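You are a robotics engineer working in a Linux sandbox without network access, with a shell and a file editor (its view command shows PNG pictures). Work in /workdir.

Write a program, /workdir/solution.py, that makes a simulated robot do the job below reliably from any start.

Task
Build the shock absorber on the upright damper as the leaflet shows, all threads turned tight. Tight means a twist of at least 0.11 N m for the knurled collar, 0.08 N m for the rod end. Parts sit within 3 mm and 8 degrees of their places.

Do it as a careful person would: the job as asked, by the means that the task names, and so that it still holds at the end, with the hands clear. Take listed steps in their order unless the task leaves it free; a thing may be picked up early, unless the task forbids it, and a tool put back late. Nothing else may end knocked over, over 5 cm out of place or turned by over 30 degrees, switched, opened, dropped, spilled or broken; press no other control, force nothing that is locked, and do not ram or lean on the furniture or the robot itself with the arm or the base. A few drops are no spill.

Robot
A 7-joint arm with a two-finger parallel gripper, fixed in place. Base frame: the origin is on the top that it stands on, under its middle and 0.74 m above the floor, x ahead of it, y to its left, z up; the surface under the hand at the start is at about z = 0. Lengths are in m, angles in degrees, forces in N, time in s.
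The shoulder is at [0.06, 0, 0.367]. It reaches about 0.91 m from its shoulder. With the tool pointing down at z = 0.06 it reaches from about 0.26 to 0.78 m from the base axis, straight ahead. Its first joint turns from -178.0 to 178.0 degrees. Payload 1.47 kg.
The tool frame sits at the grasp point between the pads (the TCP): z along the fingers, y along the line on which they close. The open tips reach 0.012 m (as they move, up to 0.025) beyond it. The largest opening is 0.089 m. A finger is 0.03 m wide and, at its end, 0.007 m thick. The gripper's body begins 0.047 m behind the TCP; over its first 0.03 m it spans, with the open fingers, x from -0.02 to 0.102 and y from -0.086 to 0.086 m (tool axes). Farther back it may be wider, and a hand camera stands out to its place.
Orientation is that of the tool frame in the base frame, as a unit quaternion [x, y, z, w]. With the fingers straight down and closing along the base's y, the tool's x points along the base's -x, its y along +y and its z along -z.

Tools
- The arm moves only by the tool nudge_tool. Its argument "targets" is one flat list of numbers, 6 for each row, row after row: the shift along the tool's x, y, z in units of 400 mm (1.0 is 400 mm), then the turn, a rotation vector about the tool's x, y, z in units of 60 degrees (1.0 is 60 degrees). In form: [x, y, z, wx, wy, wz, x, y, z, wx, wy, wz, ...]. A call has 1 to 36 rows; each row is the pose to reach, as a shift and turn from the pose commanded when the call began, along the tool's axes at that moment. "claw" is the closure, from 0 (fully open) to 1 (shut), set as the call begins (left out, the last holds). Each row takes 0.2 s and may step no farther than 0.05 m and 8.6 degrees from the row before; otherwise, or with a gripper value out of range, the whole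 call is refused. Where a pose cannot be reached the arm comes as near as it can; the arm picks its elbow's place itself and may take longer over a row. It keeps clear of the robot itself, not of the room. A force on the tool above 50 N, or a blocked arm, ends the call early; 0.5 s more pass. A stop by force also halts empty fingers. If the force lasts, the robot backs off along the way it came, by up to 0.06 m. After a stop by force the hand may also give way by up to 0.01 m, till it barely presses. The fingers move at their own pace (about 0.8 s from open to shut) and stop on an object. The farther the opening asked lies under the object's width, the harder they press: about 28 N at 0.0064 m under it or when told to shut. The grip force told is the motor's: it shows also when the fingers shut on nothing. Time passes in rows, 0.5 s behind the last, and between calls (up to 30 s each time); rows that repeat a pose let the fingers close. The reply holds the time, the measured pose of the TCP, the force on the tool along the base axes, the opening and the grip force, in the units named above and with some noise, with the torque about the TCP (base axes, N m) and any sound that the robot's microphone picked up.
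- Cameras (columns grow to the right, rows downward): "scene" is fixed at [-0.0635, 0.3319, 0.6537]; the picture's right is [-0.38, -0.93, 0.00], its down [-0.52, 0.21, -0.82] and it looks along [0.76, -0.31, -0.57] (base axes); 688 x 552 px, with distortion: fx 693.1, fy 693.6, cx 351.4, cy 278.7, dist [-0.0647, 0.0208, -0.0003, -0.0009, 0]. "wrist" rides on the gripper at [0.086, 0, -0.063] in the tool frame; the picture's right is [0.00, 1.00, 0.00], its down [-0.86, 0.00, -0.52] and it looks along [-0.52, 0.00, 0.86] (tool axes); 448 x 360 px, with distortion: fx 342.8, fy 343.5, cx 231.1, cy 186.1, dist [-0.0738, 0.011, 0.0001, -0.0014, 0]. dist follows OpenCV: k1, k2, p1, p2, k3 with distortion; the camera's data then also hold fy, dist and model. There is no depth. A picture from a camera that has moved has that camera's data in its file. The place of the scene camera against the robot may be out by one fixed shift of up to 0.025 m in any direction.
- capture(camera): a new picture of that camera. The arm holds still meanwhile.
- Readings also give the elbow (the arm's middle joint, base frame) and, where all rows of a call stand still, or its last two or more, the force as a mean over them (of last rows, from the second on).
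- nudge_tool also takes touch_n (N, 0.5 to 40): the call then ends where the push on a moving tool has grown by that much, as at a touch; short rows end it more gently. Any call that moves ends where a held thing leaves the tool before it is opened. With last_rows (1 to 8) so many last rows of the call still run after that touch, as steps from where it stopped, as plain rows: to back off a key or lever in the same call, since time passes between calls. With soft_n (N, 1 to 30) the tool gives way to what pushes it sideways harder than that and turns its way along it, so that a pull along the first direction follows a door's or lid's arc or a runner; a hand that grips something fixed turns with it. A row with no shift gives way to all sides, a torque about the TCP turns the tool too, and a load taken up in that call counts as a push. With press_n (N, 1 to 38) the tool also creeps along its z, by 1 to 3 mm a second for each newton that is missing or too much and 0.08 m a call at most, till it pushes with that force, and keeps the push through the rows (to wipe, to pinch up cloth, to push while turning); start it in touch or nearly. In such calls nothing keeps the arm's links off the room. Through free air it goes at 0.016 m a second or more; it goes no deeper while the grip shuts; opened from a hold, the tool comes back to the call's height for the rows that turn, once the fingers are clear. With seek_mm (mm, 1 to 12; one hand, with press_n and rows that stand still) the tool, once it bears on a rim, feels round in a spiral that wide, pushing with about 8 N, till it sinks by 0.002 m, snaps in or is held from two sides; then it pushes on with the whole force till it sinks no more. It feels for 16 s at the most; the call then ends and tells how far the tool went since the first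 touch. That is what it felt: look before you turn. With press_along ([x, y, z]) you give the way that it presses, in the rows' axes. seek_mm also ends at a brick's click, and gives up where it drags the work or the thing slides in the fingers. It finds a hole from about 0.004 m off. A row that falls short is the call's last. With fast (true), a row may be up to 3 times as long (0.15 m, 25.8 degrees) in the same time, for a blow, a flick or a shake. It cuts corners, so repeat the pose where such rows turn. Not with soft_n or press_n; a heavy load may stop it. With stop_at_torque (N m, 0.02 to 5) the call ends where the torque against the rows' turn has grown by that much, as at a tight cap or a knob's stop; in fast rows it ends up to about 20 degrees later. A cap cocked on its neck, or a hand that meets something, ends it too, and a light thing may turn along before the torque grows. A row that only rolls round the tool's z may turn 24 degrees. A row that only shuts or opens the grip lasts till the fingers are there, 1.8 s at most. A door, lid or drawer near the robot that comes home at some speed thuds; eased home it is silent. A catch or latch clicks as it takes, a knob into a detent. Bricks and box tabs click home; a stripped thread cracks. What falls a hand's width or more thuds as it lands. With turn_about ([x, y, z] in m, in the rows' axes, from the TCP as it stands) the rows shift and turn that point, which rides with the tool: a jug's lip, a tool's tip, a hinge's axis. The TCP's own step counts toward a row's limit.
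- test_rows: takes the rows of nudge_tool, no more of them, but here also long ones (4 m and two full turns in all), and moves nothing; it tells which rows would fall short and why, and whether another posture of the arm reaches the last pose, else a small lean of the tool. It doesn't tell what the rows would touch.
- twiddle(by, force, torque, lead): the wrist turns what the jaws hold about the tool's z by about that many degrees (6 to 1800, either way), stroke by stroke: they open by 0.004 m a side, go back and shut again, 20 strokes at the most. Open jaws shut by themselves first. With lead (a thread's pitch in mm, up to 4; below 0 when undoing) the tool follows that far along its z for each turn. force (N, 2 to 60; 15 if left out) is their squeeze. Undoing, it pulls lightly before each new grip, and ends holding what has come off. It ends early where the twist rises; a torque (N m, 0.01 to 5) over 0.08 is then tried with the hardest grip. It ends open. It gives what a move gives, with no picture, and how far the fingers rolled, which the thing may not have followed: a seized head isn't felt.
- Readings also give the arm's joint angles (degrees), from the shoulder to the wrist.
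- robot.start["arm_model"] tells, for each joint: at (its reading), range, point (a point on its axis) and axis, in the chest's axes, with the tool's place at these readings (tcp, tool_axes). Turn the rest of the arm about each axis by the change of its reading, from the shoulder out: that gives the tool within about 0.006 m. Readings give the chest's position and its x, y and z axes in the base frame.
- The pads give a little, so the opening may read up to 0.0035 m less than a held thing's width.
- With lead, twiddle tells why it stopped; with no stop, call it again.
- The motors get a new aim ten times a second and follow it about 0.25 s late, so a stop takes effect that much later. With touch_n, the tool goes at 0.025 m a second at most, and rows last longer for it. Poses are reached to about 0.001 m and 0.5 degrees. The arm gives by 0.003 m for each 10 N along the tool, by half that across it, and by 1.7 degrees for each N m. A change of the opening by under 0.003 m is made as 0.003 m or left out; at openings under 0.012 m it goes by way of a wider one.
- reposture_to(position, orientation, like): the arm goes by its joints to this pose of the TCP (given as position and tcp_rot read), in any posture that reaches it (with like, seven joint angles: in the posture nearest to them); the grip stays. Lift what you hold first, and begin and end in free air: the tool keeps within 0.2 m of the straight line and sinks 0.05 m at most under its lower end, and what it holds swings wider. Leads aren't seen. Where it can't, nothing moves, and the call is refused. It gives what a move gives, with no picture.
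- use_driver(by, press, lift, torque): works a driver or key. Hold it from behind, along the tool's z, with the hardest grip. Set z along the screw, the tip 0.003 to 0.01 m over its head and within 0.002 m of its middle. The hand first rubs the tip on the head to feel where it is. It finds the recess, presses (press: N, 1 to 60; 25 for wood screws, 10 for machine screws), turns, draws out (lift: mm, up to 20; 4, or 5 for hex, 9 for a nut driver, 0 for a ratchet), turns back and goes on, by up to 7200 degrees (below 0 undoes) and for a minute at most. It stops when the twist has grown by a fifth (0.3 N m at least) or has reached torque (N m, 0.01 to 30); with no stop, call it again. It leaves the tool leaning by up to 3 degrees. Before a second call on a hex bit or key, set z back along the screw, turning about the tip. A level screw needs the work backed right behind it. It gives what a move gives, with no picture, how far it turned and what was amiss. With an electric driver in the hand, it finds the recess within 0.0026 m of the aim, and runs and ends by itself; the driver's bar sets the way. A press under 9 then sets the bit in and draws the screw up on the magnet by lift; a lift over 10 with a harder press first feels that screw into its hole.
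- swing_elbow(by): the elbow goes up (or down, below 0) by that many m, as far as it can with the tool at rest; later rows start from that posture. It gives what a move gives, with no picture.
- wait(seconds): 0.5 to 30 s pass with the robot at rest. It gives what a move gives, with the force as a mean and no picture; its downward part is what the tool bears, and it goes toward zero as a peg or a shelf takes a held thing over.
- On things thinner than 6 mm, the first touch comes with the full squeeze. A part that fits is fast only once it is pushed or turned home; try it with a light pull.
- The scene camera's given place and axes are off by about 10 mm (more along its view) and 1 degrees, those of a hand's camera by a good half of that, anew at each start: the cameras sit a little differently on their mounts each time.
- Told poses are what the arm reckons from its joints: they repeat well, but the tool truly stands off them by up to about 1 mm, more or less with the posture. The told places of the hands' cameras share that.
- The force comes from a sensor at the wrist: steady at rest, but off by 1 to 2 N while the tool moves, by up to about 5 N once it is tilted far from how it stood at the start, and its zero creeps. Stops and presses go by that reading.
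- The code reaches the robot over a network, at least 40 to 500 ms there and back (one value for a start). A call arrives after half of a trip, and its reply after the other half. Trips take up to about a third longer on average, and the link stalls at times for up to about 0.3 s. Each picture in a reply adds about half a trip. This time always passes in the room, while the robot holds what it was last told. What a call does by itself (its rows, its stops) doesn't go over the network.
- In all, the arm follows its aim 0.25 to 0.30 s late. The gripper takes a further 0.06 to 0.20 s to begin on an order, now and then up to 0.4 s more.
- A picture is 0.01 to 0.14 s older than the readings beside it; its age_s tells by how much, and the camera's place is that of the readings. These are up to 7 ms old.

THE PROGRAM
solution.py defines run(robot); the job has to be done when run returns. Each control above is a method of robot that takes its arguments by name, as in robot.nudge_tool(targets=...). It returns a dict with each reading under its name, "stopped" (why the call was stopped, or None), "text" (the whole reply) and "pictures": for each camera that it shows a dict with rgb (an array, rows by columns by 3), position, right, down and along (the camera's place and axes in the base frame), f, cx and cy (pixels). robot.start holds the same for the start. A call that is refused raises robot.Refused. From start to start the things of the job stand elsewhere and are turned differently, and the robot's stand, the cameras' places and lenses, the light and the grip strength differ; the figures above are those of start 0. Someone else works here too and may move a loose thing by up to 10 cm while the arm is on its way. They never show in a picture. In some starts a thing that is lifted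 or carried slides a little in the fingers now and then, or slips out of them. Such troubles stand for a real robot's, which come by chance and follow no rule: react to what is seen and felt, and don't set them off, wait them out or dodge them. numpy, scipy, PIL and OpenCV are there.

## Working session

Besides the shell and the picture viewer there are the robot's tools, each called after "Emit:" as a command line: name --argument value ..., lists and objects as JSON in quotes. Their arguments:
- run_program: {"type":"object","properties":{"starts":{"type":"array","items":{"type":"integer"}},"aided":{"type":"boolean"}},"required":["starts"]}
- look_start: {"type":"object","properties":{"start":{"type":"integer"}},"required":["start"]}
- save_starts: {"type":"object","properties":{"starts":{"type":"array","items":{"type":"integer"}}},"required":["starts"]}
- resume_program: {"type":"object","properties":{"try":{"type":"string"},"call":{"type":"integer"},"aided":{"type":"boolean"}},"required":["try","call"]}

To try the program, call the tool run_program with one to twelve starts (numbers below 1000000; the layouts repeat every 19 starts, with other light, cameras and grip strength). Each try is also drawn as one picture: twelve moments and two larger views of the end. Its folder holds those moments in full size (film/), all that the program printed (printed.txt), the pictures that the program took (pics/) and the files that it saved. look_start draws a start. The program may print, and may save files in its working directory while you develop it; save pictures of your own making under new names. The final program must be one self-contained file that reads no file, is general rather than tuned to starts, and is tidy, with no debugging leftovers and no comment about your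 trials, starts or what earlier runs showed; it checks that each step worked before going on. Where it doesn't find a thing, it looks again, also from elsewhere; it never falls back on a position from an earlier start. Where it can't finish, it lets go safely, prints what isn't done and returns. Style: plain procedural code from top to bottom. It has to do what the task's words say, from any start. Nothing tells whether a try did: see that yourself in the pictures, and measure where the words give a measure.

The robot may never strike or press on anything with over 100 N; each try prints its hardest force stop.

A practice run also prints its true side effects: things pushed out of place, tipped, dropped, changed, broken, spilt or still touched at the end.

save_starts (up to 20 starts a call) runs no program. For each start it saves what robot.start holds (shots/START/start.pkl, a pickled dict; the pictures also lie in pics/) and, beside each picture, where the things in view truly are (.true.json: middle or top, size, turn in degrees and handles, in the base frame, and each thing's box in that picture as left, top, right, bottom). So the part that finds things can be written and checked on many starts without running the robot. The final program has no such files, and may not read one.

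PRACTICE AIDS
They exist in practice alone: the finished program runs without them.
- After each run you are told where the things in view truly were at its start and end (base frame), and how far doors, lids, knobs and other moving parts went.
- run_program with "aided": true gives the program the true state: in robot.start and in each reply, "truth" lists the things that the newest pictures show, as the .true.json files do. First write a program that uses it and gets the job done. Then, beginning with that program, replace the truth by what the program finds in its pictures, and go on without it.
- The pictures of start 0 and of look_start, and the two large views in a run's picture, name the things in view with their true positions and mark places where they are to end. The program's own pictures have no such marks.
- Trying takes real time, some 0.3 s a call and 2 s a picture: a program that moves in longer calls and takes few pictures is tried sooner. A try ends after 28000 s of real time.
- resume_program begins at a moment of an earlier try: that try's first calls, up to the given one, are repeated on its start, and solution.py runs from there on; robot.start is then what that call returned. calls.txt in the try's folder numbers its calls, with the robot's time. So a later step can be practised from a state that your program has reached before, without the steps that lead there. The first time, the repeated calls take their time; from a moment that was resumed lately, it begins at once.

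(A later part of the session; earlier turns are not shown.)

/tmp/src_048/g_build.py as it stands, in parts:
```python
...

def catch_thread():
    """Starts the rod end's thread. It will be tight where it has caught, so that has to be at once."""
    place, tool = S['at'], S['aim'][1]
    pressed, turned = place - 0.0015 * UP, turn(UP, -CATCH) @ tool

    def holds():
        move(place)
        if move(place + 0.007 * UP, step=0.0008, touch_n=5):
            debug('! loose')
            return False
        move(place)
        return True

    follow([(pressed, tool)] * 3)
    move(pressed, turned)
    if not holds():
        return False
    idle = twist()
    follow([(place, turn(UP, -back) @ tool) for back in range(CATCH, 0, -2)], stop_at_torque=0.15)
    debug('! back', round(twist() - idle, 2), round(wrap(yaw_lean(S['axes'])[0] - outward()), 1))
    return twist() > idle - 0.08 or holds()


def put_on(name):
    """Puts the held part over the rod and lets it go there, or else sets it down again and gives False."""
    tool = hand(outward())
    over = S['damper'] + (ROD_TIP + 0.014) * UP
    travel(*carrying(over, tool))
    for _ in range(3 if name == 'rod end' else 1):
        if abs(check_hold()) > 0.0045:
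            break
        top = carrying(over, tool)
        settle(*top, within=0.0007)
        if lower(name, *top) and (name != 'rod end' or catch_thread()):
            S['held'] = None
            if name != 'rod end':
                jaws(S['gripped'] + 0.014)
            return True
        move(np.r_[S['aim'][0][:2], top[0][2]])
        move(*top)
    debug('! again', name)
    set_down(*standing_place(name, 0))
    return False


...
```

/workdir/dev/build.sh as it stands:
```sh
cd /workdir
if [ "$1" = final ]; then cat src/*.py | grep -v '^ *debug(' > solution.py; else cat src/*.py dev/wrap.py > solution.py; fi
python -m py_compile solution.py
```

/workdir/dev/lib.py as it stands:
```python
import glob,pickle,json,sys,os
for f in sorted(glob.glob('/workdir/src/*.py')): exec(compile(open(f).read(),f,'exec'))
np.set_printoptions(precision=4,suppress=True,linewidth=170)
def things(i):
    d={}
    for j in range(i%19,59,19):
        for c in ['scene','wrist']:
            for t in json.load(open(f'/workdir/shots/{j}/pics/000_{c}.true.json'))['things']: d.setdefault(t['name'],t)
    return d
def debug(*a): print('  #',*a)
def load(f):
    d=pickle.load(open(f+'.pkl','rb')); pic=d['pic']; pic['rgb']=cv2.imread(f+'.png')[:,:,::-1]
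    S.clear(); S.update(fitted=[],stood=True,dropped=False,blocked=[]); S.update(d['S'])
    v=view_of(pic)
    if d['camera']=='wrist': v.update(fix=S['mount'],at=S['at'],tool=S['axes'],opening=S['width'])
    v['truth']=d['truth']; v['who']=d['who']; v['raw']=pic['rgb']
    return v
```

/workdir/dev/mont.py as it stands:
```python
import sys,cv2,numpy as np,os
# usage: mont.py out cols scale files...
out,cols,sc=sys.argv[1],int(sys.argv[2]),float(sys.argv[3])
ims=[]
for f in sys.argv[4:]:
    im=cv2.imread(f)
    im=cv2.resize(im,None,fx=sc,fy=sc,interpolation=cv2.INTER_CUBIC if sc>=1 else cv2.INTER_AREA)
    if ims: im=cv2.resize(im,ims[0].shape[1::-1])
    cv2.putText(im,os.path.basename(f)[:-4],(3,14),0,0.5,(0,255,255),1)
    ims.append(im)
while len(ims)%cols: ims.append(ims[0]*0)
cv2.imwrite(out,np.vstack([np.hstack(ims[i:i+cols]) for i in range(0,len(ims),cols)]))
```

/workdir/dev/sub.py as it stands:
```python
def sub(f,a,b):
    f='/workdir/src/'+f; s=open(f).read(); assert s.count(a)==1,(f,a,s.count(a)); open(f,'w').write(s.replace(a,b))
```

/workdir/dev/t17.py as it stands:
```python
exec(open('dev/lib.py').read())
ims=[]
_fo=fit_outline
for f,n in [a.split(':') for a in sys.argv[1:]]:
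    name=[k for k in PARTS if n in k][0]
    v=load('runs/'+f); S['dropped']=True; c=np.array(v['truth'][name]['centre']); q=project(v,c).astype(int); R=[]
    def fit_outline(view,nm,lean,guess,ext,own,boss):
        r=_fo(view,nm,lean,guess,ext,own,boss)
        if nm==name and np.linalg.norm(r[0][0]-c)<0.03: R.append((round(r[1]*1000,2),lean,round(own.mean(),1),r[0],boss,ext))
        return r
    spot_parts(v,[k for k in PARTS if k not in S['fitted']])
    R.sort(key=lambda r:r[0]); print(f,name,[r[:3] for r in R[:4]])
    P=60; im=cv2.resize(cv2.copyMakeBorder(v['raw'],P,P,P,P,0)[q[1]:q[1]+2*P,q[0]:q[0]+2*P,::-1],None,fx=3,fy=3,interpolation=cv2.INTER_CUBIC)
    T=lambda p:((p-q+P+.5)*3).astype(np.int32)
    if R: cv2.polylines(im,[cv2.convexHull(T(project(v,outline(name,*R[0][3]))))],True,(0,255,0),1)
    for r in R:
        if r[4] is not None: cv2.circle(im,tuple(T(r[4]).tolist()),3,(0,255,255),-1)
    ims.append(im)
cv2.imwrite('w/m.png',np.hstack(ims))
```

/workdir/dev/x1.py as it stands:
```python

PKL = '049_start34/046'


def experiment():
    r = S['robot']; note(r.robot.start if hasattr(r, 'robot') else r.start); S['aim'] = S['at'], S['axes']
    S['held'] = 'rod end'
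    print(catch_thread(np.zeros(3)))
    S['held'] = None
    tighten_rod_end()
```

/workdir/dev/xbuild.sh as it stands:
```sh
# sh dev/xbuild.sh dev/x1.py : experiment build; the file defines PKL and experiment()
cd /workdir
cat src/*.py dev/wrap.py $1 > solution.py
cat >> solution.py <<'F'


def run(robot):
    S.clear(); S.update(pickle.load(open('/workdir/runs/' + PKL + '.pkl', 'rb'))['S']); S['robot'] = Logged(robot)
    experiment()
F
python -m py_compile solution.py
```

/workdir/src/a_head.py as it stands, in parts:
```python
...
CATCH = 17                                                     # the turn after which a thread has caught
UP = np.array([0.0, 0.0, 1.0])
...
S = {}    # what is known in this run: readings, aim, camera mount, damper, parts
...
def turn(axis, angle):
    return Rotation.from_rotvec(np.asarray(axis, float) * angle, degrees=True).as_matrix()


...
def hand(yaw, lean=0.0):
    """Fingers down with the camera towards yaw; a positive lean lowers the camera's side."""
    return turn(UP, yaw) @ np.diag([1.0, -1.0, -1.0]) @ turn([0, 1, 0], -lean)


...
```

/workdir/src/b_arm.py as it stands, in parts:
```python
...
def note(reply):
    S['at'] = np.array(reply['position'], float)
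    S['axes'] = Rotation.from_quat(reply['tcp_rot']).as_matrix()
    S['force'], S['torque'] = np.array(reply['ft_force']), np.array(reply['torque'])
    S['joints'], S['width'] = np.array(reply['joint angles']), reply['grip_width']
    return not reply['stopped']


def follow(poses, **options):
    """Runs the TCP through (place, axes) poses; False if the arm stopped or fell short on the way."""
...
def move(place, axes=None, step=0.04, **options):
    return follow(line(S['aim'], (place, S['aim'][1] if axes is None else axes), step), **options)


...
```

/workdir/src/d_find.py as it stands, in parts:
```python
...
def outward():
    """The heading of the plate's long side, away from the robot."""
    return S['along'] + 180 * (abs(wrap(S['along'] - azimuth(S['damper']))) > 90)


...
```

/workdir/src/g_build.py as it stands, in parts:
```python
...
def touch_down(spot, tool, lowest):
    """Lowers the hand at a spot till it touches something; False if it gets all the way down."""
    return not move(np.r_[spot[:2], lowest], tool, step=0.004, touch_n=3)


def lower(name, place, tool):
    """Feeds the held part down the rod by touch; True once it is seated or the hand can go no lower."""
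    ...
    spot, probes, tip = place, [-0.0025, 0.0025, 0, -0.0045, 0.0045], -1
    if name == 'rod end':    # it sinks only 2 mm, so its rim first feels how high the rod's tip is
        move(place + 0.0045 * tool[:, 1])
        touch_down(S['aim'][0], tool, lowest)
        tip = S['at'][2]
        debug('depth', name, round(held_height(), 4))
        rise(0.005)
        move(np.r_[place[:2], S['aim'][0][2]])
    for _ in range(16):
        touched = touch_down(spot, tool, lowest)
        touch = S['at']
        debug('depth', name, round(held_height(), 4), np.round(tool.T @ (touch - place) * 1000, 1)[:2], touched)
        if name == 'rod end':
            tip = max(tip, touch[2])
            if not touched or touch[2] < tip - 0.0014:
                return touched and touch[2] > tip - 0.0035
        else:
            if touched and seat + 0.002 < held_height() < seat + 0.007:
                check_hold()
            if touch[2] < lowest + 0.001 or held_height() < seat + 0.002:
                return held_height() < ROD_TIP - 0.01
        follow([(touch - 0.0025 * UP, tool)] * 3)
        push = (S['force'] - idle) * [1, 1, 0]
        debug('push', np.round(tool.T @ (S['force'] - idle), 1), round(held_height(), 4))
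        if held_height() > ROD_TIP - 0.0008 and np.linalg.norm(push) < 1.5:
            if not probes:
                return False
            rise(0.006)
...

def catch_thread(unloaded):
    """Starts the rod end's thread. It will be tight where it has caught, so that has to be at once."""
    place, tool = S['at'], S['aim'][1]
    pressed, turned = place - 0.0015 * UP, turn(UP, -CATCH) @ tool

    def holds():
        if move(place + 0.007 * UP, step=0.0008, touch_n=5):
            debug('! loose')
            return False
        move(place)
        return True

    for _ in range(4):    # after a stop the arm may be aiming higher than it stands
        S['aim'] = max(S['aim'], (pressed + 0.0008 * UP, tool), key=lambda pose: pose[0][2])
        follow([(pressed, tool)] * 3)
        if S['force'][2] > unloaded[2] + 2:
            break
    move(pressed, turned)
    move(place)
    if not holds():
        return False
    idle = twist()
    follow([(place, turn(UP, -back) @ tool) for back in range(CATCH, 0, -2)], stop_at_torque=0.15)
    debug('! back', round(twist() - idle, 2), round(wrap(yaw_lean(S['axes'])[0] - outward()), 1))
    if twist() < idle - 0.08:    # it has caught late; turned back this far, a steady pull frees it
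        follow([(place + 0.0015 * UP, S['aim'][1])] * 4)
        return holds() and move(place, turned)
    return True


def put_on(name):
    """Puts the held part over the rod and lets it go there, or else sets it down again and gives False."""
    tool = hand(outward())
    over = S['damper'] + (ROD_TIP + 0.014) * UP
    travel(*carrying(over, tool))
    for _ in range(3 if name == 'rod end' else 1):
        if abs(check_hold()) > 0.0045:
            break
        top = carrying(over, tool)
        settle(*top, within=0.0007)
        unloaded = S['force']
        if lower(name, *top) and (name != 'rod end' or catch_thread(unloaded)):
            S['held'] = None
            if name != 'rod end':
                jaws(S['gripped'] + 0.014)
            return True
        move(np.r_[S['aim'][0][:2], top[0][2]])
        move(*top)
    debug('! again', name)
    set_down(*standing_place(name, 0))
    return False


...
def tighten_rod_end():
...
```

Emit:
resume_program --try "runs/049_start34" --call 312 --aided true

```text
start 34: the program crashed; ended at 640 s after 0 calls; force stops 0; side effects: shock end is still touched; picture: runs/052_start34/film.png
truly, at the start (base frame, m): short spring middle [0.611, -0.468, 0.011], turned 16.0 degrees; spring divider middle [0.356, -0.254, 0.005], turned 118.0 degrees; bump stop middle [0.391, -0.181, 0.007], turned -51.0 degrees; long spring middle [0.382, -0.445, 0.024], turned -30.0 degrees; spring cup middle [0.467, -0.256, 0.006], turned -143.0 degrees; knurled collar middle [0.239, -0.247, 0.005], turned 54.0 degrees; rod end middle [0.163, -0.196, 0.006], turned -58.0 degrees
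truly, at the end (base frame, m): short spring middle [0.315, -0.343, 0.052], turned 8.0 degrees; spring divider middle [0.315, -0.343, 0.065], turned 122.0 degrees; bump stop middle [0.315, -0.343, 0.088], turned -67.0 degrees; long spring middle [0.314, -0.342, 0.09], turned -22.0 degrees; spring cup middle [0.314, -0.343, 0.116], turned -155.0 degrees; knurled collar middle [0.315, -0.343, 0.037], turned 86.0 degrees; rod end middle [0.314, -0.343, 0.143], turned -44.0 degrees; leaflet middle [0.156, -0.473, 0.133], turned 135.0 degrees
Traceback (most recent call last):
  File "solution.py", line 1442, in run
    experiment()
    ~~~~~~~~~~^^
  File "solution.py", line 1433, in experiment
    r = S['robot']; note(r.robot.start if hasattr(r, 'robot') else r.start); S['aim'] = S['at'], S['axes']
                         ^^^^^^^^^^^^^
AttributeError: 'function' object has no attribute 'start'
```

```bash
cd /workdir && python - <<'EOF'
exec(open('dev/sub.py').read())
sub('g_build.py','''    for _ in range(4):    # after a stop the arm may be aiming higher than it stands
        S['aim'] = max(S['aim'], (pressed + 0.0008 * UP, tool), key=lambda pose: pose[0][2])
        follow([(pressed, tool)] * 3)
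        if S['force'][2] > unloaded[2] + 2:
            break
''','''    follow([(pressed, tool)] * 3)
    for _ in range(3):
        if S['force'][2] < unloaded[2] + 2:    # after a stop the arm may aim higher than it stands
            S['aim'] = pressed + 0.0008 * UP, tool
            follow([(pressed, tool)] * 3)
''')
EOF
sed -i "s/note(r.robot.start if hasattr(r, 'robot') else r.start)/note(r.start)/" dev/x1.py; sh dev/xbuild.sh dev/x1.py
```

```text
(no output)
```

Emit:
resume_program --try "runs/049_start34" --call 312 --aided true

```text
start 34: the program ran to its end; ended at 866 s after 74 calls; force stops 0; side effects: none; picture: runs/053_start34/film.png
truly, at the start (base frame, m): short spring middle [0.611, -0.468, 0.011], turned 16.0 degrees; spring divider middle [0.356, -0.254, 0.005], turned 118.0 degrees; bump stop middle [0.391, -0.181, 0.007], turned -51.0 degrees; long spring middle [0.382, -0.445, 0.024], turned -30.0 degrees; spring cup middle [0.467, -0.256, 0.006], turned -143.0 degrees; knurled collar middle [0.239, -0.247, 0.005], turned 54.0 degrees; rod end middle [0.163, -0.196, 0.006], turned -58.0 degrees
truly, at the end (base frame, m): short spring middle [0.315, -0.343, 0.052], turned 8.0 degrees; spring divider middle [0.315, -0.343, 0.065], turned 122.0 degrees; bump stop middle [0.315, -0.343, 0.088], turned -67.0 degrees; long spring middle [0.314, -0.342, 0.09], turned -22.0 degrees; spring cup middle [0.314, -0.343, 0.116], turned -155.0 degrees; knurled collar middle [0.315, -0.343, 0.037], turned 86.0 degrees; rod end middle [0.315, -0.343, 0.138], turned -49.0 degrees; leaflet middle [0.156, -0.473, 0.133], turned 135.0 degrees
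True
```

```bash
cd /workdir && sed -E 's/ j \[.*\]//; s/<tighten_rod_end//; s/<put_on//; s/<experiment//' runs/053_start34/log.txt | cut -c1-160 > /tmp/l.txt; head -12 /tmp/l.txt; grep "# t" /tmp/l.txt | tail -12
```

```text
c1 t642 nud 3 catch_thread  p [ 314.8 -343.3  166.6] yl -44.9 -0.4 e [-0.5  0.1  1.8] F [2.6, -1.2, -0.3] T [0.01, -0.11, 0.0] w 0.01  
c2 t643 nud 3 catch_thread  p [ 314.8 -343.4  166.3] yl -44.9 -0.4 e [-0.5  0.   1.5] F [2.3, -0.7, 1.5] T [0.03, -0.11, 0.01] w 0.01  
c3 t644 nud 3 catch_thread  p [ 314.8 -343.4  166.3] yl -44.9 -0.4 e [-0.5  0.   1.5] F [2.3, -0.4, 2.3] T [0.03, -0.1, 0.0] w 0.01  
c4 t646 nud 3 move<catch_thread  p [ 315.3 -343.5  166.3] yl -62.1 -0.2 e [ 0.  -0.1  1.5] F [2.8, -0.2, 1.9] T [0.02, -0.12, 0.01] w 0.01  
c5 t647 nud 1 move<catch_thread  p [ 315.3 -343.5  166.3] yl -62.2 -0.2 e [ 0.  -0.1  0. ] F [3.2, -1.2, 0.1] T [-0.01, -0.16, 0.01] w 0.01  
c6 t648 nud 9 move<holds<catch_thread {'touch_n': 5} p [ 315.2 -343.5  166.3] yl -62.1 -0.4 e [-0.1 -0.1 -7. ] F [3.5, -1.6, -0.4] T [0.01, -0.1, 0.01] w 0.01 S
c7 t649 nud 1 move<holds<catch_thread  p [ 315.2 -343.5  166.3] yl -62.1 -0.4 e [-0.1 -0.1  0. ] F [3.4, -1.5, -0.3] T [0.02, -0.1, 0.01] w 0.01  
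c8 t651 nud 9 catch_thread {'stop_at_torque': 0.15} p [ 315.2 -343.5  166.3] yl -55.8 -0.4 e [-0.1 -0.1  0. ] F [1.4, -0.5, 0.8] T [0.04, -0.06, -0.05] w 0.01 S
  # ! back -0.06 -10.7
c9 t652 nud 3 jaws<screw {'claw': 0.983} p [ 315.3 -343.5  166.3] yl -55.8 -0.3 e [0.1 0.  0. ] F [0.5, -0.4, 0.4] T [0.04, -0.04, -0.06] w 0.01  
c10 t657 nud 18 sweep<screw {'stop_at_torque': 0.066} p [ 314.9 -343.4  166.1] yl 225.0 0.2 e [-0.3  0.1 -0. ] F [-0.3, -0.2, -0.1] T [0.06, -0.05, 0.0] w 0.01 
  # twist 0.05 turned 79 yaw -90
  # twist 0.01 turned 979 yaw -90
  # twist 0.01 turned 1159 yaw -90
  # twist 0.001 turned 1339 yaw -90
  # twist -0.0 turned 1519 yaw -90
  # twist 0.03 turned 1699 yaw -90
  # twist 0.0 turned 1879 yaw -90
  # twist 0.02 turned 2059 yaw -90
  # twist -0.09 turned 2148 yaw 1
  # twist 0.07 turned 2150 yaw -1
  # twist 0.1 turned 2152 yaw -3
  # twist 0.11 turned 2154 yaw -5
  # tight rod end 0.10999952880353096 2153.8935975162212 -4.5893024890720255
```

```bash
cd /workdir && cat > dev/x1.py <<'EOF'

PKL = '049_start34/046'


def experiment():
    r = S['robot']; note(r.start); S['aim'] = S['at'], S['axes']
    S['held'] = 'rod end'; tool = hand(outward()); touch = S['at']
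    follow([(touch + 0.002 * UP, tool)] * 4)
    follow([(touch + 0.004 * UP, tool)] * 4)
    touch_down(touch, tool, touch[2] - 0.004)
    print(catch_thread(np.zeros(3)))
    S['held'] = None
    tighten_rod_end()
EOF
sh dev/xbuild.sh dev/x1.py
```

```text
(no output)
```

Emit:
resume_program --try "runs/049_start34" --call 312 --aided true

```text
start 34: the program ran to its end; ended at 876 s after 82 calls; force stops 0; side effects: none; picture: runs/054_start34/film.png
truly, at the start (base frame, m): short spring middle [0.611, -0.468, 0.011], turned 16.0 degrees; spring divider middle [0.356, -0.254, 0.005], turned 118.0 degrees; bump stop middle [0.391, -0.181, 0.007], turned -51.0 degrees; long spring middle [0.382, -0.445, 0.024], turned -30.0 degrees; spring cup middle [0.467, -0.256, 0.006], turned -143.0 degrees; knurled collar middle [0.239, -0.247, 0.005], turned 54.0 degrees; rod end middle [0.163, -0.196, 0.006], turned -58.0 degrees
truly, at the end (base frame, m): short spring middle [0.315, -0.343, 0.052], turned 8.0 degrees; spring divider middle [0.315, -0.343, 0.065], turned 122.0 degrees; bump stop middle [0.315, -0.343, 0.088], turned -67.0 degrees; long spring middle [0.314, -0.342, 0.09], turned -22.0 degrees; spring cup middle [0.314, -0.343, 0.116], turned -155.0 degrees; knurled collar middle [0.315, -0.343, 0.037], turned 86.0 degrees; rod end middle [0.315, -0.343, 0.138], turned -45.0 degrees; leaflet middle [0.156, -0.473, 0.133], turned 135.0 degrees
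True
```

```bash
cd /workdir && sed -E 's/ j \[.*\]//; s/<tighten_rod_end//; s/<put_on//; s/<experiment//' runs/054_start34/log.txt | cut -c1-160 > /tmp/l.txt; head -14 /tmp/l.txt; grep "# t" /tmp/l.txt | awk '$5>2100 || /tight/' | tr '\n' ' '
```

```text
c1 t642 nud 4 experiment  p [ 314.  -343.2  170.4] yl -45.4 0.2 e [-1.3  0.2  2.1] F [0.0, -0.3, 0.1] T [0.03, -0.01, 0.01] w 0.01  
c2 t643 nud 4 experiment  p [ 314.  -343.2  172.4] yl -45.4 0.2 e [-1.3  0.2  2.1] F [0.0, 0.0, -0.2] T [-0.01, 0.0, 0.0] w 0.01  
c3 t645 nud 3 move<touch_down {'touch_n': 3} p [ 315.1 -343.3  166.6] yl -45.4 0.1 e [-0.2  0.1  4.3] F [2.4, -0.6, -0.3] T [0.01, -0.02, 0.01] w 0.01 STOP stop
c4 t646 nud 3 catch_thread  p [ 315.1 -343.4  166.6] yl -45.4 0.1 e [ 0.  -0.1  1.5] F [2.4, 0.2, 2.4] T [0.01, -0.02, 0.01] w 0.01  
c5 t648 nud 3 move<catch_thread  p [ 314.9 -343.3  166.5] yl -62.3 -0.1 e [-0.2  0.   1.4] F [2.5, -0.1, 2.6] T [0.01, -0.04, 0.01] w 0.01  
c6 t649 nud 1 move<catch_thread  p [ 314.9 -343.3  166.5] yl -62.3 -0.2 e [-0.2  0.  -0.1] F [3.2, -1.1, 0.2] T [-0.01, -0.06, 0.02] w 0.01  
c7 t650 nud 9 move<holds<catch_thread {'touch_n': 5} p [ 314.9 -343.3  166.5] yl -62.3 -0.2 e [-0.2  0.  -7.1] F [3.5, -1.6, -0.6] T [0.0, -0.08, -0.01] w 0.01 
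c8 t651 nud 1 move<holds<catch_thread  p [ 314.9 -343.4  166.5] yl -62.3 -0.2 e [-0.2 -0.1 -0.1] F [3.4, -1.4, -0.4] T [0.01, -0.09, -0.01] w 0.01  
c9 t653 nud 9 catch_thread {'stop_at_torque': 0.15} p [ 315.1 -343.5  166.6] yl -58.6 0.2 e [ 0.  -0.2  0. ] F [1.3, 0.1, 0.8] T [-0.06, -0.08, 0.01] w 0.01 STO
  # ! back 0.02 -13.5
c10 t654 nud 3 jaws<screw {'claw': 0.983} p [ 315.1 -343.5  166.6] yl -58.6 0.1 e [0. 0. 0.] F [0.2, 0.2, 0.4] T [-0.03, -0.05, 0.01] w 0.01  
c11 t659 nud 18 sweep<screw {'stop_at_torque': 0.066} p [ 314.7 -343.4  166.4] yl 225.0 0.1 e [-0.4  0.1 -0. ] F [-0.2, -0.2, 0.4] T [0.07, -0.03, 0.01] w 0.01 
  # twist -0.0 turned 77 yaw -90
c12 t660 nud 3 jaws<screw {'claw': 0.612} p [ 314.6 -343.4  166.3] yl 225.0 0.1 e [-0.5  0.1 -0.1] F [-0.4, -0.6, 0.1] T [0.09, -0.06, 0.0] w 0.034  
  # twist -0.08 turned 2130 yaw 17   # twist 0.08 turned 2132 yaw 15   # twist 0.11 turned 2134 yaw 13   # twist 0.12 turned 2136 yaw 11   # twist 0.13 turned 2138 yaw 9   # twist 0.15 turned 2140 yaw 7   # twist 0.14 turned 2142 yaw 5   # twist 0.14 turned 2144 yaw 3   # twist 0.16 turned 2146 yaw 1   # twist 0.15 turned 2148 yaw -1   # twist 0.45 turned 2150 yaw -3   # tight rod end 0.44015158427576107 2149.8126161030527 -3.2796816896903067 
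```

```bash
cd /workdir && python - <<'EOF'
exec(open('dev/sub.py').read())
s=open('src/g_build.py').read()
a=s.index('def catch_thread('); b=s.index('def put_on(')
s=s[:a]+'''def catch_thread():
    """Starts the rod end's thread; False if it yields to a light pull. It will be tight where it has caught."""
    place, tool = S['at'], S['aim'][1]
    follow([(place - 0.0015 * UP, tool)] * 3)
    move(place - 0.0015 * UP, turn(UP, -CATCH) @ tool)
    move(place)
    if move(place + 0.007 * UP, step=0.0008, touch_n=5):
        debug('! loose')
        return False
    move(place)
    return True


'''+s[b:]
open('src/g_build.py','w').write(s)
sub('g_build.py','''        unloaded = S['force']
        if lower(name, *top) and (name != 'rod end' or catch_thread(unloaded)):''','''        if lower(name, *top) and (name != 'rod end' or catch_thread()):''')
sub('g_build.py','''    for _ in range(16):
        touched''','''    for attempt in range(16):
        touched''')
sub('g_build.py','''            tip = max(tip, touch[2])
''','''            tip = max(tip, touch[2])
            if S['force'][2] < idle[2] - 2 and attempt < 3:    # it binds and would catch late, so it is seated anew
                debug('! binds')
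                follow([(touch + 0.002 * UP, tool)] * 4)
                spot, S['aim'] = touch, (S['at'], tool)
                continue
''')
EOF
sh dev/build.sh
```

```text
(no output)
```

Emit:
run_program --starts '[34,1011,1013,1014,1015,1016,1017,1018,1020,1021,1023,1025]' --aided true

```text
start 34: the program ran to its end; ended at 834 s after 381 calls; force stops 0; side effects: none; picture: runs/055_start34/film.png
truly, at the start (base frame, m): short spring middle [0.611, -0.468, 0.011], turned 16.0 degrees; spring divider middle [0.356, -0.254, 0.005], turned 118.0 degrees; bump stop middle [0.391, -0.181, 0.007], turned -51.0 degrees; long spring middle [0.382, -0.445, 0.024], turned -30.0 degrees; spring cup middle [0.467, -0.256, 0.006], turned -143.0 degrees; knurled collar middle [0.239, -0.247, 0.005], turned 54.0 degrees; rod end middle [0.163, -0.196, 0.006], turned -58.0 degrees
truly, at the end (base frame, m): short spring middle [0.314, -0.343, 0.052], turned 6.0 degrees; spring divider middle [0.314, -0.343, 0.065], turned 123.0 degrees; bump stop middle [0.315, -0.343, 0.088], turned -68.0 degrees; long spring middle [0.315, -0.342, 0.09], turned -22.0 degrees; spring cup middle [0.314, -0.343, 0.116], turned -155.0 degrees; knurled collar middle [0.315, -0.343, 0.037], turned 84.0 degrees; rod end middle [0.315, -0.343, 0.138], turned -45.0 degrees; leaflet middle [0.156, -0.473, 0.133], turned 135.0 degrees
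The shock absorber is built.

start 1011: the program ran to its end; ended at 745 s after 393 calls; force stops 0; side effects: none; picture: runs/055_start1011/film.png
truly, at the start (base frame, m): short spring middle [0.293, -0.343, 0.011], turned -76.0 degrees; spring divider middle [0.137, -0.196, 0.005], turned 22.0 degrees; bump stop middle [0.3, -0.219, 0.007], turned 43.0 degrees; long spring middle [0.35, -0.197, 0.024], turned 136.0 degrees; spring cup middle [0.202, -0.159, 0.006], turned 147.0 degrees; knurled collar middle [0.227, -0.078, 0.005], turned 98.0 degrees; rod end middle [0.432, -0.199, 0.006], turned -32.0 degrees; leaflet middle [0.159, -0.445, 0.133], turned 138.0 degrees
truly, at the end (base frame, m): short spring middle [0.244, -0.272, 0.052], turned -60.0 degrees; spring divider middle [0.244, -0.272, 0.065], turned 60.0 degrees; bump stop middle [0.244, -0.272, 0.088], turned -10.0 degrees; long spring middle [0.244, -0.272, 0.09], turned 120.0 degrees; spring cup middle [0.244, -0.272, 0.116], turned 141.0 degrees; knurled collar middle [0.244, -0.272, 0.037], turned 81.0 degrees; rod end middle [0.325, -0.301, 0.009], turned -23.0 degrees; leaflet middle [0.159, -0.445, 0.133], turned 138.0 degrees
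Stopped, because the rod end could not be picked up. Not done: rod end.

start 1013: the program ran to its end; ended at 779 s after 397 calls; force stops 0; side effects: none; picture: runs/055_start1013/film.png
truly, at the start (base frame, m): short spring middle [0.262, 0.502, 0.011], turned -75.0 degrees; spring divider middle [0.159, 0.201, 0.005], turned 81.0 degrees; bump stop middle [0.438, 0.362, 0.007], turned -123.0 degrees; long spring middle [0.328, 0.453, 0.024], turned -171.0 degrees; spring cup middle [0.432, 0.538, 0.006], turned 42.0 degrees; knurled collar middle [0.186, 0.4, 0.005], turned 27.0 degrees; rod end middle [0.252, 0.267, 0.006], turned -104.0 degrees
truly, at the end (base frame, m): short spring middle [0.343, 0.314, 0.052], turned -94.0 degrees; spring divider middle [0.343, 0.315, 0.065], turned 115.0 degrees; bump stop middle [0.343, 0.315, 0.088], turned -115.0 degrees; long spring middle [0.344, 0.315, 0.09], turned 176.0 degrees; spring cup middle [0.343, 0.315, 0.116], turned 31.0 degrees; knurled collar middle [0.343, 0.315, 0.037], turned 0.0 degrees; rod end middle [0.343, 0.315, 0.138], turned 45.0 degrees; leaflet middle [0.499, 0.216, 0.133], turned -137.0 degrees
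The shock absorber is built.

start 1014: the program ran to its end; ended at 782 s after 394 calls; force stops 0; side effects: none; picture: runs/055_start1014/film.png
truly, at the start (base frame, m): short spring middle [0.318, 0.342, 0.011], turned 7.0 degrees; spring divider middle [0.315, 0.428, 0.005], turned 163.0 degrees; bump stop middle [0.427, 0.582, 0.007], turned -169.0 degrees; long spring middle [0.395, 0.55, 0.024], turned -111.0 degrees; spring cup middle [0.475, 0.477, 0.006], turned -2.0 degrees; knurled collar middle [0.385, 0.464, 0.005], turned 47.0 degrees; rod end middle [0.455, 0.533, 0.006], turned 93.0 degrees
truly, at the end (base frame, m): short spring middle [0.414, 0.385, 0.052], turned 3.0 degrees; spring divider middle [0.414, 0.385, 0.065], turned 152.0 degrees; bump stop middle [0.414, 0.386, 0.088], turned -153.0 degrees; long spring middle [0.414, 0.386, 0.09], turned -122.0 degrees; spring cup middle [0.414, 0.385, 0.116], turned -26.0 degrees; knurled collar middle [0.414, 0.385, 0.037], turned 26.0 degrees; rod end middle [0.414, 0.385, 0.138], turned 46.0 degrees; leaflet middle [0.494, 0.247, 0.133], turned -140.0 degrees
The shock absorber is built.

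start 1015: the program ran to its end; ended at 777 s after 355 calls; force stops 0; side effects: none; picture: runs/055_start1015/film.png
truly, at the start (base frame, m): short spring middle [0.285, -0.197, 0.011], turned -156.0 degrees; spring divider middle [0.321, -0.112, 0.005], turned 16.0 degrees; bump stop middle [0.557, -0.506, 0.007], turned 86.0 degrees; long spring middle [0.483, -0.398, 0.024], turned 119.0 degrees; spring cup middle [0.447, -0.325, 0.006], turned -12.0 degrees; knurled collar middle [0.533, -0.294, 0.005], turned -53.0 degrees; rod end middle [0.401, -0.164, 0.006], turned 22.0 degrees; leaflet middle [0.172, -0.368, 0.133], turned 137.0 degrees
truly, at the end (base frame, m): short spring middle [0.35, -0.308, 0.052], turned -173.0 degrees; spring divider middle [0.35, -0.308, 0.065], turned -5.0 degrees; bump stop middle [0.35, -0.307, 0.088], turned 85.0 degrees; long spring middle [0.35, -0.307, 0.09], turned 117.0 degrees; spring cup middle [0.35, -0.308, 0.116], turned -18.0 degrees; knurled collar middle [0.35, -0.308, 0.037], turned -64.0 degrees; rod end middle [0.35, -0.308, 0.138], turned 134.0 degrees; leaflet middle [0.172, -0.368, 0.133], turned 137.0 degrees
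The shock absorber is built.

start 1016: the program ran to its end; ended at 827 s after 387 calls; force stops 0; side effects: none; picture: runs/055_start1016/film.png
truly, at the start (base frame, m): short spring middle [0.537, 0.54, 0.011], turned 61.0 degrees; spring divider middle [0.286, 0.506, 0.005], turned -109.0 degrees; bump stop middle [0.355, 0.556, 0.007], turned 131.0 degrees; long spring middle [0.328, 0.292, 0.024], turned -68.0 degrees; spring cup middle [0.25, 0.345, 0.006], turned -74.0 degrees; knurled collar middle [0.513, 0.447, 0.005], turned 156.0 degrees; rod end middle [0.443, 0.502, 0.006], turned 120.0 degrees; leaflet middle [0.544, 0.227, 0.133], turned -135.0 degrees
truly, at the end (base frame, m): short spring middle [0.413, 0.386, 0.052], turned 61.0 degrees; spring divider middle [0.413, 0.385, 0.065], turned -129.0 degrees; bump stop middle [0.414, 0.386, 0.088], turned 112.0 degrees; long spring middle [0.414, 0.385, 0.09], turned -90.0 degrees; spring cup middle [0.414, 0.385, 0.116], turned -89.0 degrees; knurled collar middle [0.414, 0.385, 0.037], turned 153.0 degrees; rod end middle [0.414, 0.385, 0.138], turned 46.0 degrees; leaflet middle [0.544, 0.227, 0.133], turned -135.0 degrees
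The shock absorber is built.

start 1017: the program ran to its end; ended at 790 s after 391 calls; force stops 0; side effects: none; picture: runs/055_start1017/film.png
truly, at the start (base frame, m): short spring middle [0.791, -0.077, 0.011], turned 163.0 degrees; spring divider middle [0.419, 0.042, 0.005], turned -120.0 degrees; bump stop middle [0.402, -0.027, 0.007], turned 149.0 degrees; long spring middle [0.614, 0.03, 0.024], turned -128.0 degrees; spring cup middle [0.693, -0.04, 0.006], turned 44.0 degrees; knurled collar middle [0.483, 0.058, 0.005], turned -22.0 degrees; rod end middle [0.728, 0.082, 0.006], turned 12.0 degrees; leaflet middle [0.51, -0.219, 0.133], turned 180.0 degrees
truly, at the end (base frame, m): short spring middle [0.515, -0.02, 0.052], turned 165.0 degrees; spring divider middle [0.515, -0.02, 0.065], turned -127.0 degrees; bump stop middle [0.515, -0.02, 0.088], turned 143.0 degrees; long spring middle [0.515, -0.021, 0.09], turned -132.0 degrees; spring cup middle [0.515, -0.02, 0.116], turned 48.0 degrees; knurled collar middle [0.515, -0.02, 0.037], turned -68.0 degrees; rod end middle [0.515, -0.02, 0.138], turned -180.0 degrees; leaflet middle [0.51, -0.219, 0.133], turned 180.0 degrees
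The shock absorber is built.

start 1018: the program ran to its end; ended at 807 s after 383 calls; force stops 0; side effects: none; picture: runs/055_start1018/film.png
truly, at the start (base frame, m): short spring middle [0.602, 0.241, 0.011], turned 72.0 degrees; spring divider middle [0.275, 0.173, 0.005], turned 122.0 degrees; bump stop middle [0.548, 0.157, 0.007], turned 111.0 degrees; long spring middle [0.599, 0.164, 0.024], turned -169.0 degrees; spring cup middle [0.703, 0.194, 0.006], turned 130.0 degrees; knurled collar middle [0.468, 0.21, 0.005], turned -72.0 degrees; rod end middle [0.681, 0.07, 0.006], turned -109.0 degrees; leaflet middle [0.4, -0.121, 0.133], turned -180.0 degrees
truly, at the end (base frame, m): short spring middle [0.466, 0.081, 0.052], turned 42.0 degrees; spring divider middle [0.465, 0.08, 0.065], turned 67.0 degrees; bump stop middle [0.465, 0.08, 0.088], turned 93.0 degrees; long spring middle [0.465, 0.08, 0.09], turned 173.0 degrees; spring cup middle [0.465, 0.08, 0.116], turned 99.0 degrees; knurled collar middle [0.465, 0.08, 0.037], turned -108.0 degrees; rod end middle [0.465, 0.08, 0.138], turned -2.0 degrees; leaflet middle [0.4, -0.121, 0.133], turned -180.0 degrees
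The shock absorber is built.

start 1020: the program ran to its end; ended at 724 s after 361 calls; force stops 0; side effects: none; picture: runs/055_start1020/film.png
truly, at the start (base frame, m): short spring middle [0.509, 0.407, 0.011], turned 145.0 degrees; spring divider middle [0.316, 0.334, 0.005], turned 127.0 degrees; bump stop middle [0.418, 0.385, 0.007], turned -103.0 degrees; long spring middle [0.224, 0.336, 0.024], turned 6.0 degrees; spring cup middle [0.481, 0.454, 0.006], turned -133.0 degrees; knurled collar middle [0.277, 0.261, 0.005], turned -116.0 degrees; rod end middle [0.345, 0.421, 0.006], turned -107.0 degrees; leaflet middle [0.508, 0.121, 0.133], turned -135.0 degrees
truly, at the end (base frame, m): short spring middle [0.378, 0.28, 0.052], turned 153.0 degrees; spring divider middle [0.378, 0.279, 0.065], turned -177.0 degrees; bump stop middle [0.379, 0.279, 0.088], turned -106.0 degrees; long spring middle [0.378, 0.279, 0.09], turned -13.0 degrees; spring cup middle [0.378, 0.279, 0.116], turned -135.0 degrees; knurled collar middle [0.378, 0.279, 0.037], turned -120.0 degrees; rod end middle [0.378, 0.279, 0.138], turned -135.0 degrees; leaflet middle [0.508, 0.121, 0.133], turned -135.0 degrees
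The shock absorber is built.

start 1021: the program ran to its end; ended at 99 s after 54 calls; force stops 0; side effects: none; picture: runs/055_start1021/film.png
truly, at the start (base frame, m): short spring middle [0.364, -0.353, 0.011], turned 107.0 degrees; spring divider middle [0.214, -0.226, 0.005], turned -49.0 degrees; bump stop middle [0.294, -0.168, 0.007], turned -19.0 degrees; long spring middle [0.376, -0.241, 0.024], turned 147.0 degrees; spring cup middle [0.298, -0.329, 0.006], turned 96.0 degrees; knurled collar middle [0.337, -0.117, 0.005], turned 22.0 degrees; rod end middle [0.479, -0.254, 0.006], turned -147.0 degrees; leaflet middle [0.176, -0.41, 0.133], turned 134.0 degrees
truly, at the end (base frame, m): short spring middle [0.364, -0.353, 0.011], turned 107.0 degrees; spring divider middle [0.214, -0.226, 0.005], turned -49.0 degrees; bump stop middle [0.294, -0.168, 0.007], turned -19.0 degrees; long spring middle [0.376, -0.241, 0.024], turned 147.0 degrees; spring cup middle [0.298, -0.329, 0.006], turned 96.0 degrees; knurled collar middle [0.337, -0.117, 0.005], turned 22.0 degrees; rod end middle [0.479, -0.254, 0.006], turned -147.0 degrees; leaflet middle [0.176, -0.41, 0.133], turned 134.0 degrees
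Stopped, because the leaflet was not found. Not done: knurled collar, short spring, spring divider, bump stop, long spring, spring cup, rod end.

start 1023: the program ran to its end; ended at 747 s after 371 calls; force stops 0; side effects: none; picture: runs/055_start1023/film.png
truly, at the start (base frame, m): short spring middle [0.549, 0.007, 0.011], turned 93.0 degrees; spring divider middle [0.44, 0.07, 0.005], turned 37.0 degrees; bump stop middle [0.608, 0.016, 0.007], turned 126.0 degrees; long spring middle [0.392, 0.016, 0.024], turned -169.0 degrees; spring cup middle [0.616, 0.067, 0.006], turned 57.0 degrees; knurled collar middle [0.31, 0.067, 0.005], turned 4.0 degrees; rod end middle [0.429, 0.161, 0.006], turned 176.0 degrees; leaflet middle [0.366, -0.179, 0.133], turned 180.0 degrees
truly, at the end (base frame, m): short spring middle [0.465, -0.02, 0.052], turned 94.0 degrees; spring divider middle [0.465, -0.02, 0.065], turned -15.0 degrees; bump stop middle [0.465, -0.02, 0.088], turned 71.0 degrees; long spring middle [0.466, -0.019, 0.09], turned 179.0 degrees; spring cup middle [0.465, -0.02, 0.116], turned 45.0 degrees; knurled collar middle [0.465, -0.02, 0.037], turned -17.0 degrees; rod end middle [0.465, -0.02, 0.138], turned 0.0 degrees; leaflet middle [0.366, -0.179, 0.133], turned 180.0 degrees
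The shock absorber is built.

start 1025: the program ran to its end; ended at 829 s after 388 calls; force stops 0; side effects: none; picture: runs/055_start1025/film.png
truly, at the start (base frame, m): short spring middle [0.189, -0.268, 0.011], turned -166.0 degrees; spring divider middle [0.245, -0.434, 0.005], turned 100.0 degrees; bump stop middle [0.421, -0.277, 0.007], turned -30.0 degrees; long spring middle [0.24, -0.234, 0.024], turned 94.0 degrees; spring cup middle [0.311, -0.25, 0.006], turned -28.0 degrees; knurled collar middle [0.33, -0.43, 0.005], turned -72.0 degrees; rod end middle [0.33, -0.195, 0.006], turned -50.0 degrees; leaflet middle [0.086, -0.473, 0.133], turned 135.0 degrees
truly, at the end (base frame, m): short spring middle [0.244, -0.343, 0.052], turned -110.0 degrees; spring divider middle [0.244, -0.343, 0.065], turned 10.0 degrees; bump stop middle [0.244, -0.343, 0.088], turned -38.0 degrees; long spring middle [0.244, -0.343, 0.09], turned 100.0 degrees; spring cup middle [0.244, -0.343, 0.116], turned 1.0 degrees; knurled collar middle [0.244, -0.343, 0.037], turned -62.0 degrees; rod end middle [0.244, -0.343, 0.138], turned 134.0 degrees; leaflet middle [0.086, -0.473, 0.133], turned 135.0 degrees
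The shock absorber is built.
```

```bash
cd /workdir && awk '/way rod end/{f=1} f' runs/055_start1011/log.txt | grep -E "#|PIC|STOP|jaws<take" | sed -E 's/ j \[.*\]//; s/<fetch<fit//; s/np.float64//g' | cut -c1-175 | head -70; grep "# leaflet" runs/055_start1021/log.txt; python dev/mont.py /tmp/m.png 3 1.3 runs/055_start1021/01{1,2,3}.png
```

```text
  # way rod end ((56.45980052503431), 0, (0.03500000000000002))
c298 PIC 043 wrist look<scan<inspect 
  # scan {'od end': ([431.0, -198.6, 6.3], -0.1)}
c299 t556 nud 3 jaws<take<stand_up<fetch {'claw': 0.607} p [ 428.6 -201.1   91.5] yl 56.6 -0.1 e [0.3 0.5 0. ] F [-0.4, 0.3, -0.4] T [-0.04, -0.06, -0.01] w 0.0347  
c302 t562 nud 3 jaws<take<stand_up<fetch {'claw': 0.888} p [ 428.  -203.5   26.9] yl 57.4 0.0 e [-0.  -0.2  0.4] F [0.0, -0.1, 0.0] T [0.02, -0.01, 0.0] w 0.0187  
c303 PIC 044 wrist look<take<stand_up TRUE in hand [ 5.9  0.9 20.9] tilt 94 yaw -32.0
c308 t576 nud 16 move<set_down<stand_up<fetch {'touch_n': 2} p [ 398.9 -325.6   26.8] yl 225.5 -0.0 e [ 0.7 -0.1  7.9] F [-0.1, -0.2, -0.3] T [0.04, -0.02, 0.0] w 0.0187 STOP 
  # way rod end ((225.61510188293255), 0, (0.03500000000000002))
c313 PIC 045 wrist look<scan<inspect 
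  # scan {'od end': ([394.1, -329.6, 6.3], -0.1)}
c314 t583 nud 3 jaws<take<stand_up<fetch {'claw': 0.607} p [ 398.6 -325.8   91.6] yl 225.5 -0.0 e [-0.2 -0.   0.1] F [0.3, 0.6, -0.4] T [-0.08, 0.05, -0.01] w 0.0347  
c317 t591 nud 3 jaws<take<stand_up<fetch {'claw': 0.888} p [ 406.5 -316.6   28.5] yl 226.0 -51.9 e [-0.   0.1  0.1] F [0.0, 0.5, -0.8] T [-0.13, 0.06, -0.03] w 0.0195  
c318 PIC 046 wrist look<take<stand_up TRUE in hand [-6.5 -0.3 26.6] tilt 94 yaw 136.0
c319 t592 nud 2 move<take<stand_up<fetch  p [ 406.1 -317.    93.6] yl 226.0 -51.9 e [-0.4 -0.3  0.2] F [0.0, 0.5, -0.6] T [-0.1, 0.04, -0.04] w 0.0097 STOP stopped in row 2: t
  # ! slipped rod end [ 406. -317.   94.]
  # way rod end ((225.96242098086321), 0, (0.03500000000000002))
c325 PIC 047 wrist look<scan<inspect 
  # scan {'od end': ([322.0, -299.7, 6.3], -0.1)}
  # way rod end ((336.2915171921354), 0, (0.03500000000000007))
c328 PIC 048 wrist look<scan<inspect 
  # scan {'od end': ([334.1, -304.7, 15.0], 1.0)}
  # way rod end ((343.04999703922795), 0, 0.026500000000000003)
c331 PIC 049 wrist look<scan<inspect 
  # scan {'od end': ([333.1, -304.0, 15.0], 1.0)}
c333 PIC 050 wrist look<scan<measure_across 
  # scan {}
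  # ! across 0.0
  # way rod end ((329.1499867257817), 0, 0.026500000000000003)
c336 PIC 051 wrist look<scan<inspect 
  # scan {'od end': ([333.5, -305.6, 15.0], 1.0)}
c339 PIC 052 wrist look<scan<measure_across 
  # scan {}
  # ! across 0.0
  # way rod end ((347.76244887623955), 0, 0.026500000000000003)
c342 PIC 053 wrist look<scan<inspect 
  # scan {'od end': ([329.8, -302.8, 15.0], 1.0)}
c344 PIC 054 wrist look<scan<measure_across 
  # scan {}
  # ! across 0.0
  # way rod end ((333.9457668512249), 0, 0.026500000000000003)
c347 PIC 055 wrist look<scan<inspect 
  # scan {'od end': ([333.9, -304.8, 15.0], 1.0)}
c349 PIC 056 wrist look<scan<measure_across 
  # scan {}
  # ! across 0.0
  # way rod end ((344.45527401737763), 0, 0.026500000000000003)
c352 PIC 057 wrist look<scan<inspect 
  # scan {'od end': ([330.0, -302.8, 15.0], 1.0)}
c354 PIC 058 wrist look<scan<measure_across 
  # scan {}
  # ! across 0.0
  # way rod end ((336.82205413627423), 0, 0.026500000000000003)
c357 PIC 059 wrist look<scan<inspect 
  # scan {'od end': ([323.9, -300.7, 6.3], -0.1)}
  # way rod end ((-21.95491399375167), 0, (0.03500000000000002))
c360 PIC 060 wrist look<scan<inspect 
  # scan {'od end': ([330.1, -303.1, 15.0], 1.0)}
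  # way rod end ((336.3765106028269), 0, 0.026500000000000003)
c363 PIC 061 wrist look<scan<inspect 
  # scan {'od end': ([324.0, -300.4, 6.3], -0.1)}
  # way rod end ((-20.994200695086267), 0, (0.03500000000000002))
c366 PIC 062 wrist look<scan<inspect 
  # scan {'od end': ([330.0, -303.1, 15.0], 1.0)}
  # way rod end ((334.7588641508777), 0, 0.026500000000000003)
c369 PIC 063 wrist look<scan<inspect 
  # scan {'od end': ([329.6, -303.4, 15.0], 1.0)}
c371 PIC 064 wrist look<scan<measure_across 
  # scan {}
  # ! across 0.0
  # way rod end ((-22.747448466024718), 0, 0.026500000000000003)
  # leaflet (np.float32(0.26458892), array([ 0.0723, -0.1645,  0.    ]), np.float64(-46.76334666445424))
```

View /tmp/m.png

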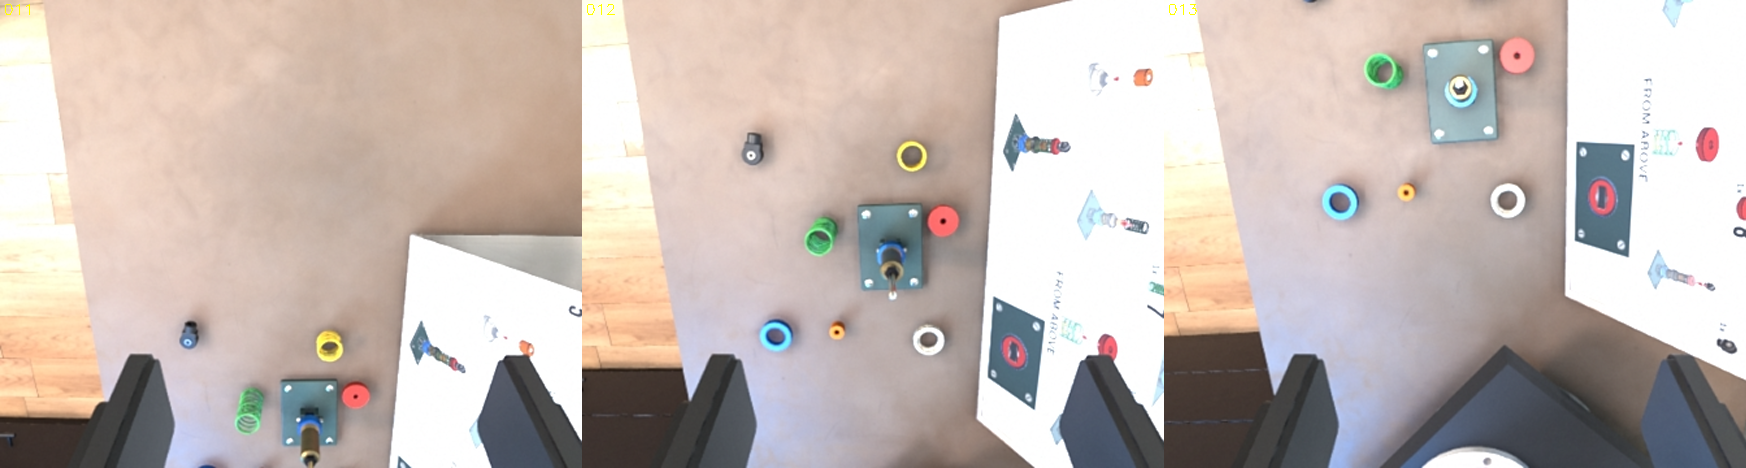

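```bash
cd /workdir && python dev/t17.py 055_start1011/047:rod 055_start1011/048:rod 055_start1011/050:rod 055_start1011/053:rod 055_start1011/059:rod; python - <<'EOF'
exec(open('/workdir/dev/lib.py').read())
for f in ['047','048','059']:
    v=load('runs/055_start1011/'+f); print(v['truth']['rod end'])
EOF
grep -E "c31[5-9]|c32[0-4]" runs/055_start1011/log.txt | sed -E 's/ j \[.*\]//; s/<fetch<fit//' | cut -c1-200
```

```text
055_start1011/047 rod end [(np.float64(1.2), 94, np.float64(1.0)), (np.float64(1.2), 94, np.float64(1.0)), (np.float64(1.2), 94, np.float64(1.0)), (np.float64(1.2), 94, np.float64(1.0))]
055_start1011/048 rod end [(np.float64(0.94), 0, np.float64(1.0)), (np.float64(1.14), 0, np.float64(1.0)), (np.float64(1.2), 0, np.float64(1.0)), (np.float64(1.2), 0, np.float64(1.0))]
055_start1011/050 rod end [(np.float64(1.88), 94, np.float64(1.0)), (np.float64(1.88), 94, np.float64(1.0)), (np.float64(1.88), 94, np.float64(1.0)), (np.float64(1.88), 94, np.float64(1.0))]
055_start1011/053 rod end [(np.float64(1.22), 0, np.float64(1.0)), (np.float64(1.22), 0, np.float64(1.0)), (np.float64(1.22), 0, np.float64(1.0)), (np.float64(1.76), 0, np.float64(1.0))]
055_start1011/059 rod end [(np.float64(0.95), 0, np.float64(1.0)), (np.float64(1.06), 0, np.float64(1.0)), (np.float64(1.08), 0, np.float64(1.0)), (np.float64(1.08), 0, np.float64(1.0))]
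{'name': 'rod end', 'centre': [0.325, -0.301, 0.009], 'size': [0.019, 0.013, 0.03], 'yaw': -23.0, 'tilt': 83, 'foot_top_z': [-0.003, 0.02]}
{'name': 'rod end', 'centre': [0.325, -0.301, 0.009], 'size': [0.019, 0.013, 0.03], 'yaw': -23.0, 'tilt': 83, 'foot_top_z': [-0.003, 0.02]}
{'name': 'rod end', 'centre': [0.325, -0.301, 0.009], 'size': [0.019, 0.013, 0.03], 'yaw': -23.0, 'tilt': 83, 'foot_top_z': [-0.003, 0.02]}
c315 t586 nud 11 travel<take<stand_up<fetch  p [ 406.8 -316.7   78.6] yl 225.9 -52.0 e [ 0.3 -0.   0.2] F [0.3, 0.2, -0.7] T [-0.08, 0.08, -0.07] w 0.0347  
c316 t589 nud 13 move<take<stand_up<fetch {'touch_n': 4} p [ 406.4 -316.6   28.6] yl 226.0 -51.9 e [-0.1  0.1  0.2] F [0.0, 0.4, -0.9] T [-0.12, 0.06, -0.04] w 0.0347  
c317 t591 nud 3 jaws<take<stand_up<fetch {'claw': 0.888} p [ 406.5 -316.6   28.5] yl 226.0 -51.9 e [-0.   0.1  0.1] F [0.0, 0.5, -0.8] T [-0.13, 0.06, -0.03] w 0.0195  
c318 PIC 046 wrist look<take<stand_up TRUE in hand [-6.5 -0.3 26.6] tilt 94 yaw 136.0
c319 t592 nud 2 move<take<stand_up<fetch  p [ 406.1 -317.    93.6] yl 226.0 -51.9 e [-0.4 -0.3  0.2] F [0.0, 0.5, -0.6] T [-0.1, 0.04, -0.04] w 0.0097 STOP stopped in row 2: the held thing left the to
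c320 t594 nud 3 jaws<let_go<fit {'claw': 0.624} p [ 406.  -317.1   93.4] yl 226.0 -51.9 e [-0.1 -0.1 -0.2] F [0.1, 0.5, -0.8] T [-0.11, 0.07, -0.05] w 0.0335  
c321 t595 nud 2 move<rise<fit  p [ 405.3 -317.1  170.2] yl 226.0 -51.9 e [-0.8 -0.1 -0. ] F [0.3, 0.2, -1.0] T [-0.11, 0.1, -0.09] w 0.0335  
c322 t597 wai 0 fit {'seconds': 2} p [ 406.  -317.3  170. ] yl 226.0 -52.0 e [-0.1 -0.3 -0.2] F [0.2, 0.3, -1.0] T [-0.12, 0.07, -0.06] w 0.0335  
c323 t600 nud 8 travel<inspect  p [ 397.1 -325.9   91.7] yl 225.9 0.1 e [-0.4  0.1  0.2] F [0.1, 0.1, -0.2] T [-0.01, 0.02, -0.01] w 0.0335  
c324 t601 nud 3 jaws<inspect {'claw': 0.438} p [ 397.2 -325.9   91.7] yl 225.9 0.1 e [-0.3  0.1  0.2] F [0.2, 0.2, -0.4] T [-0.03, 0.03, -0.01] w 0.0495  
```

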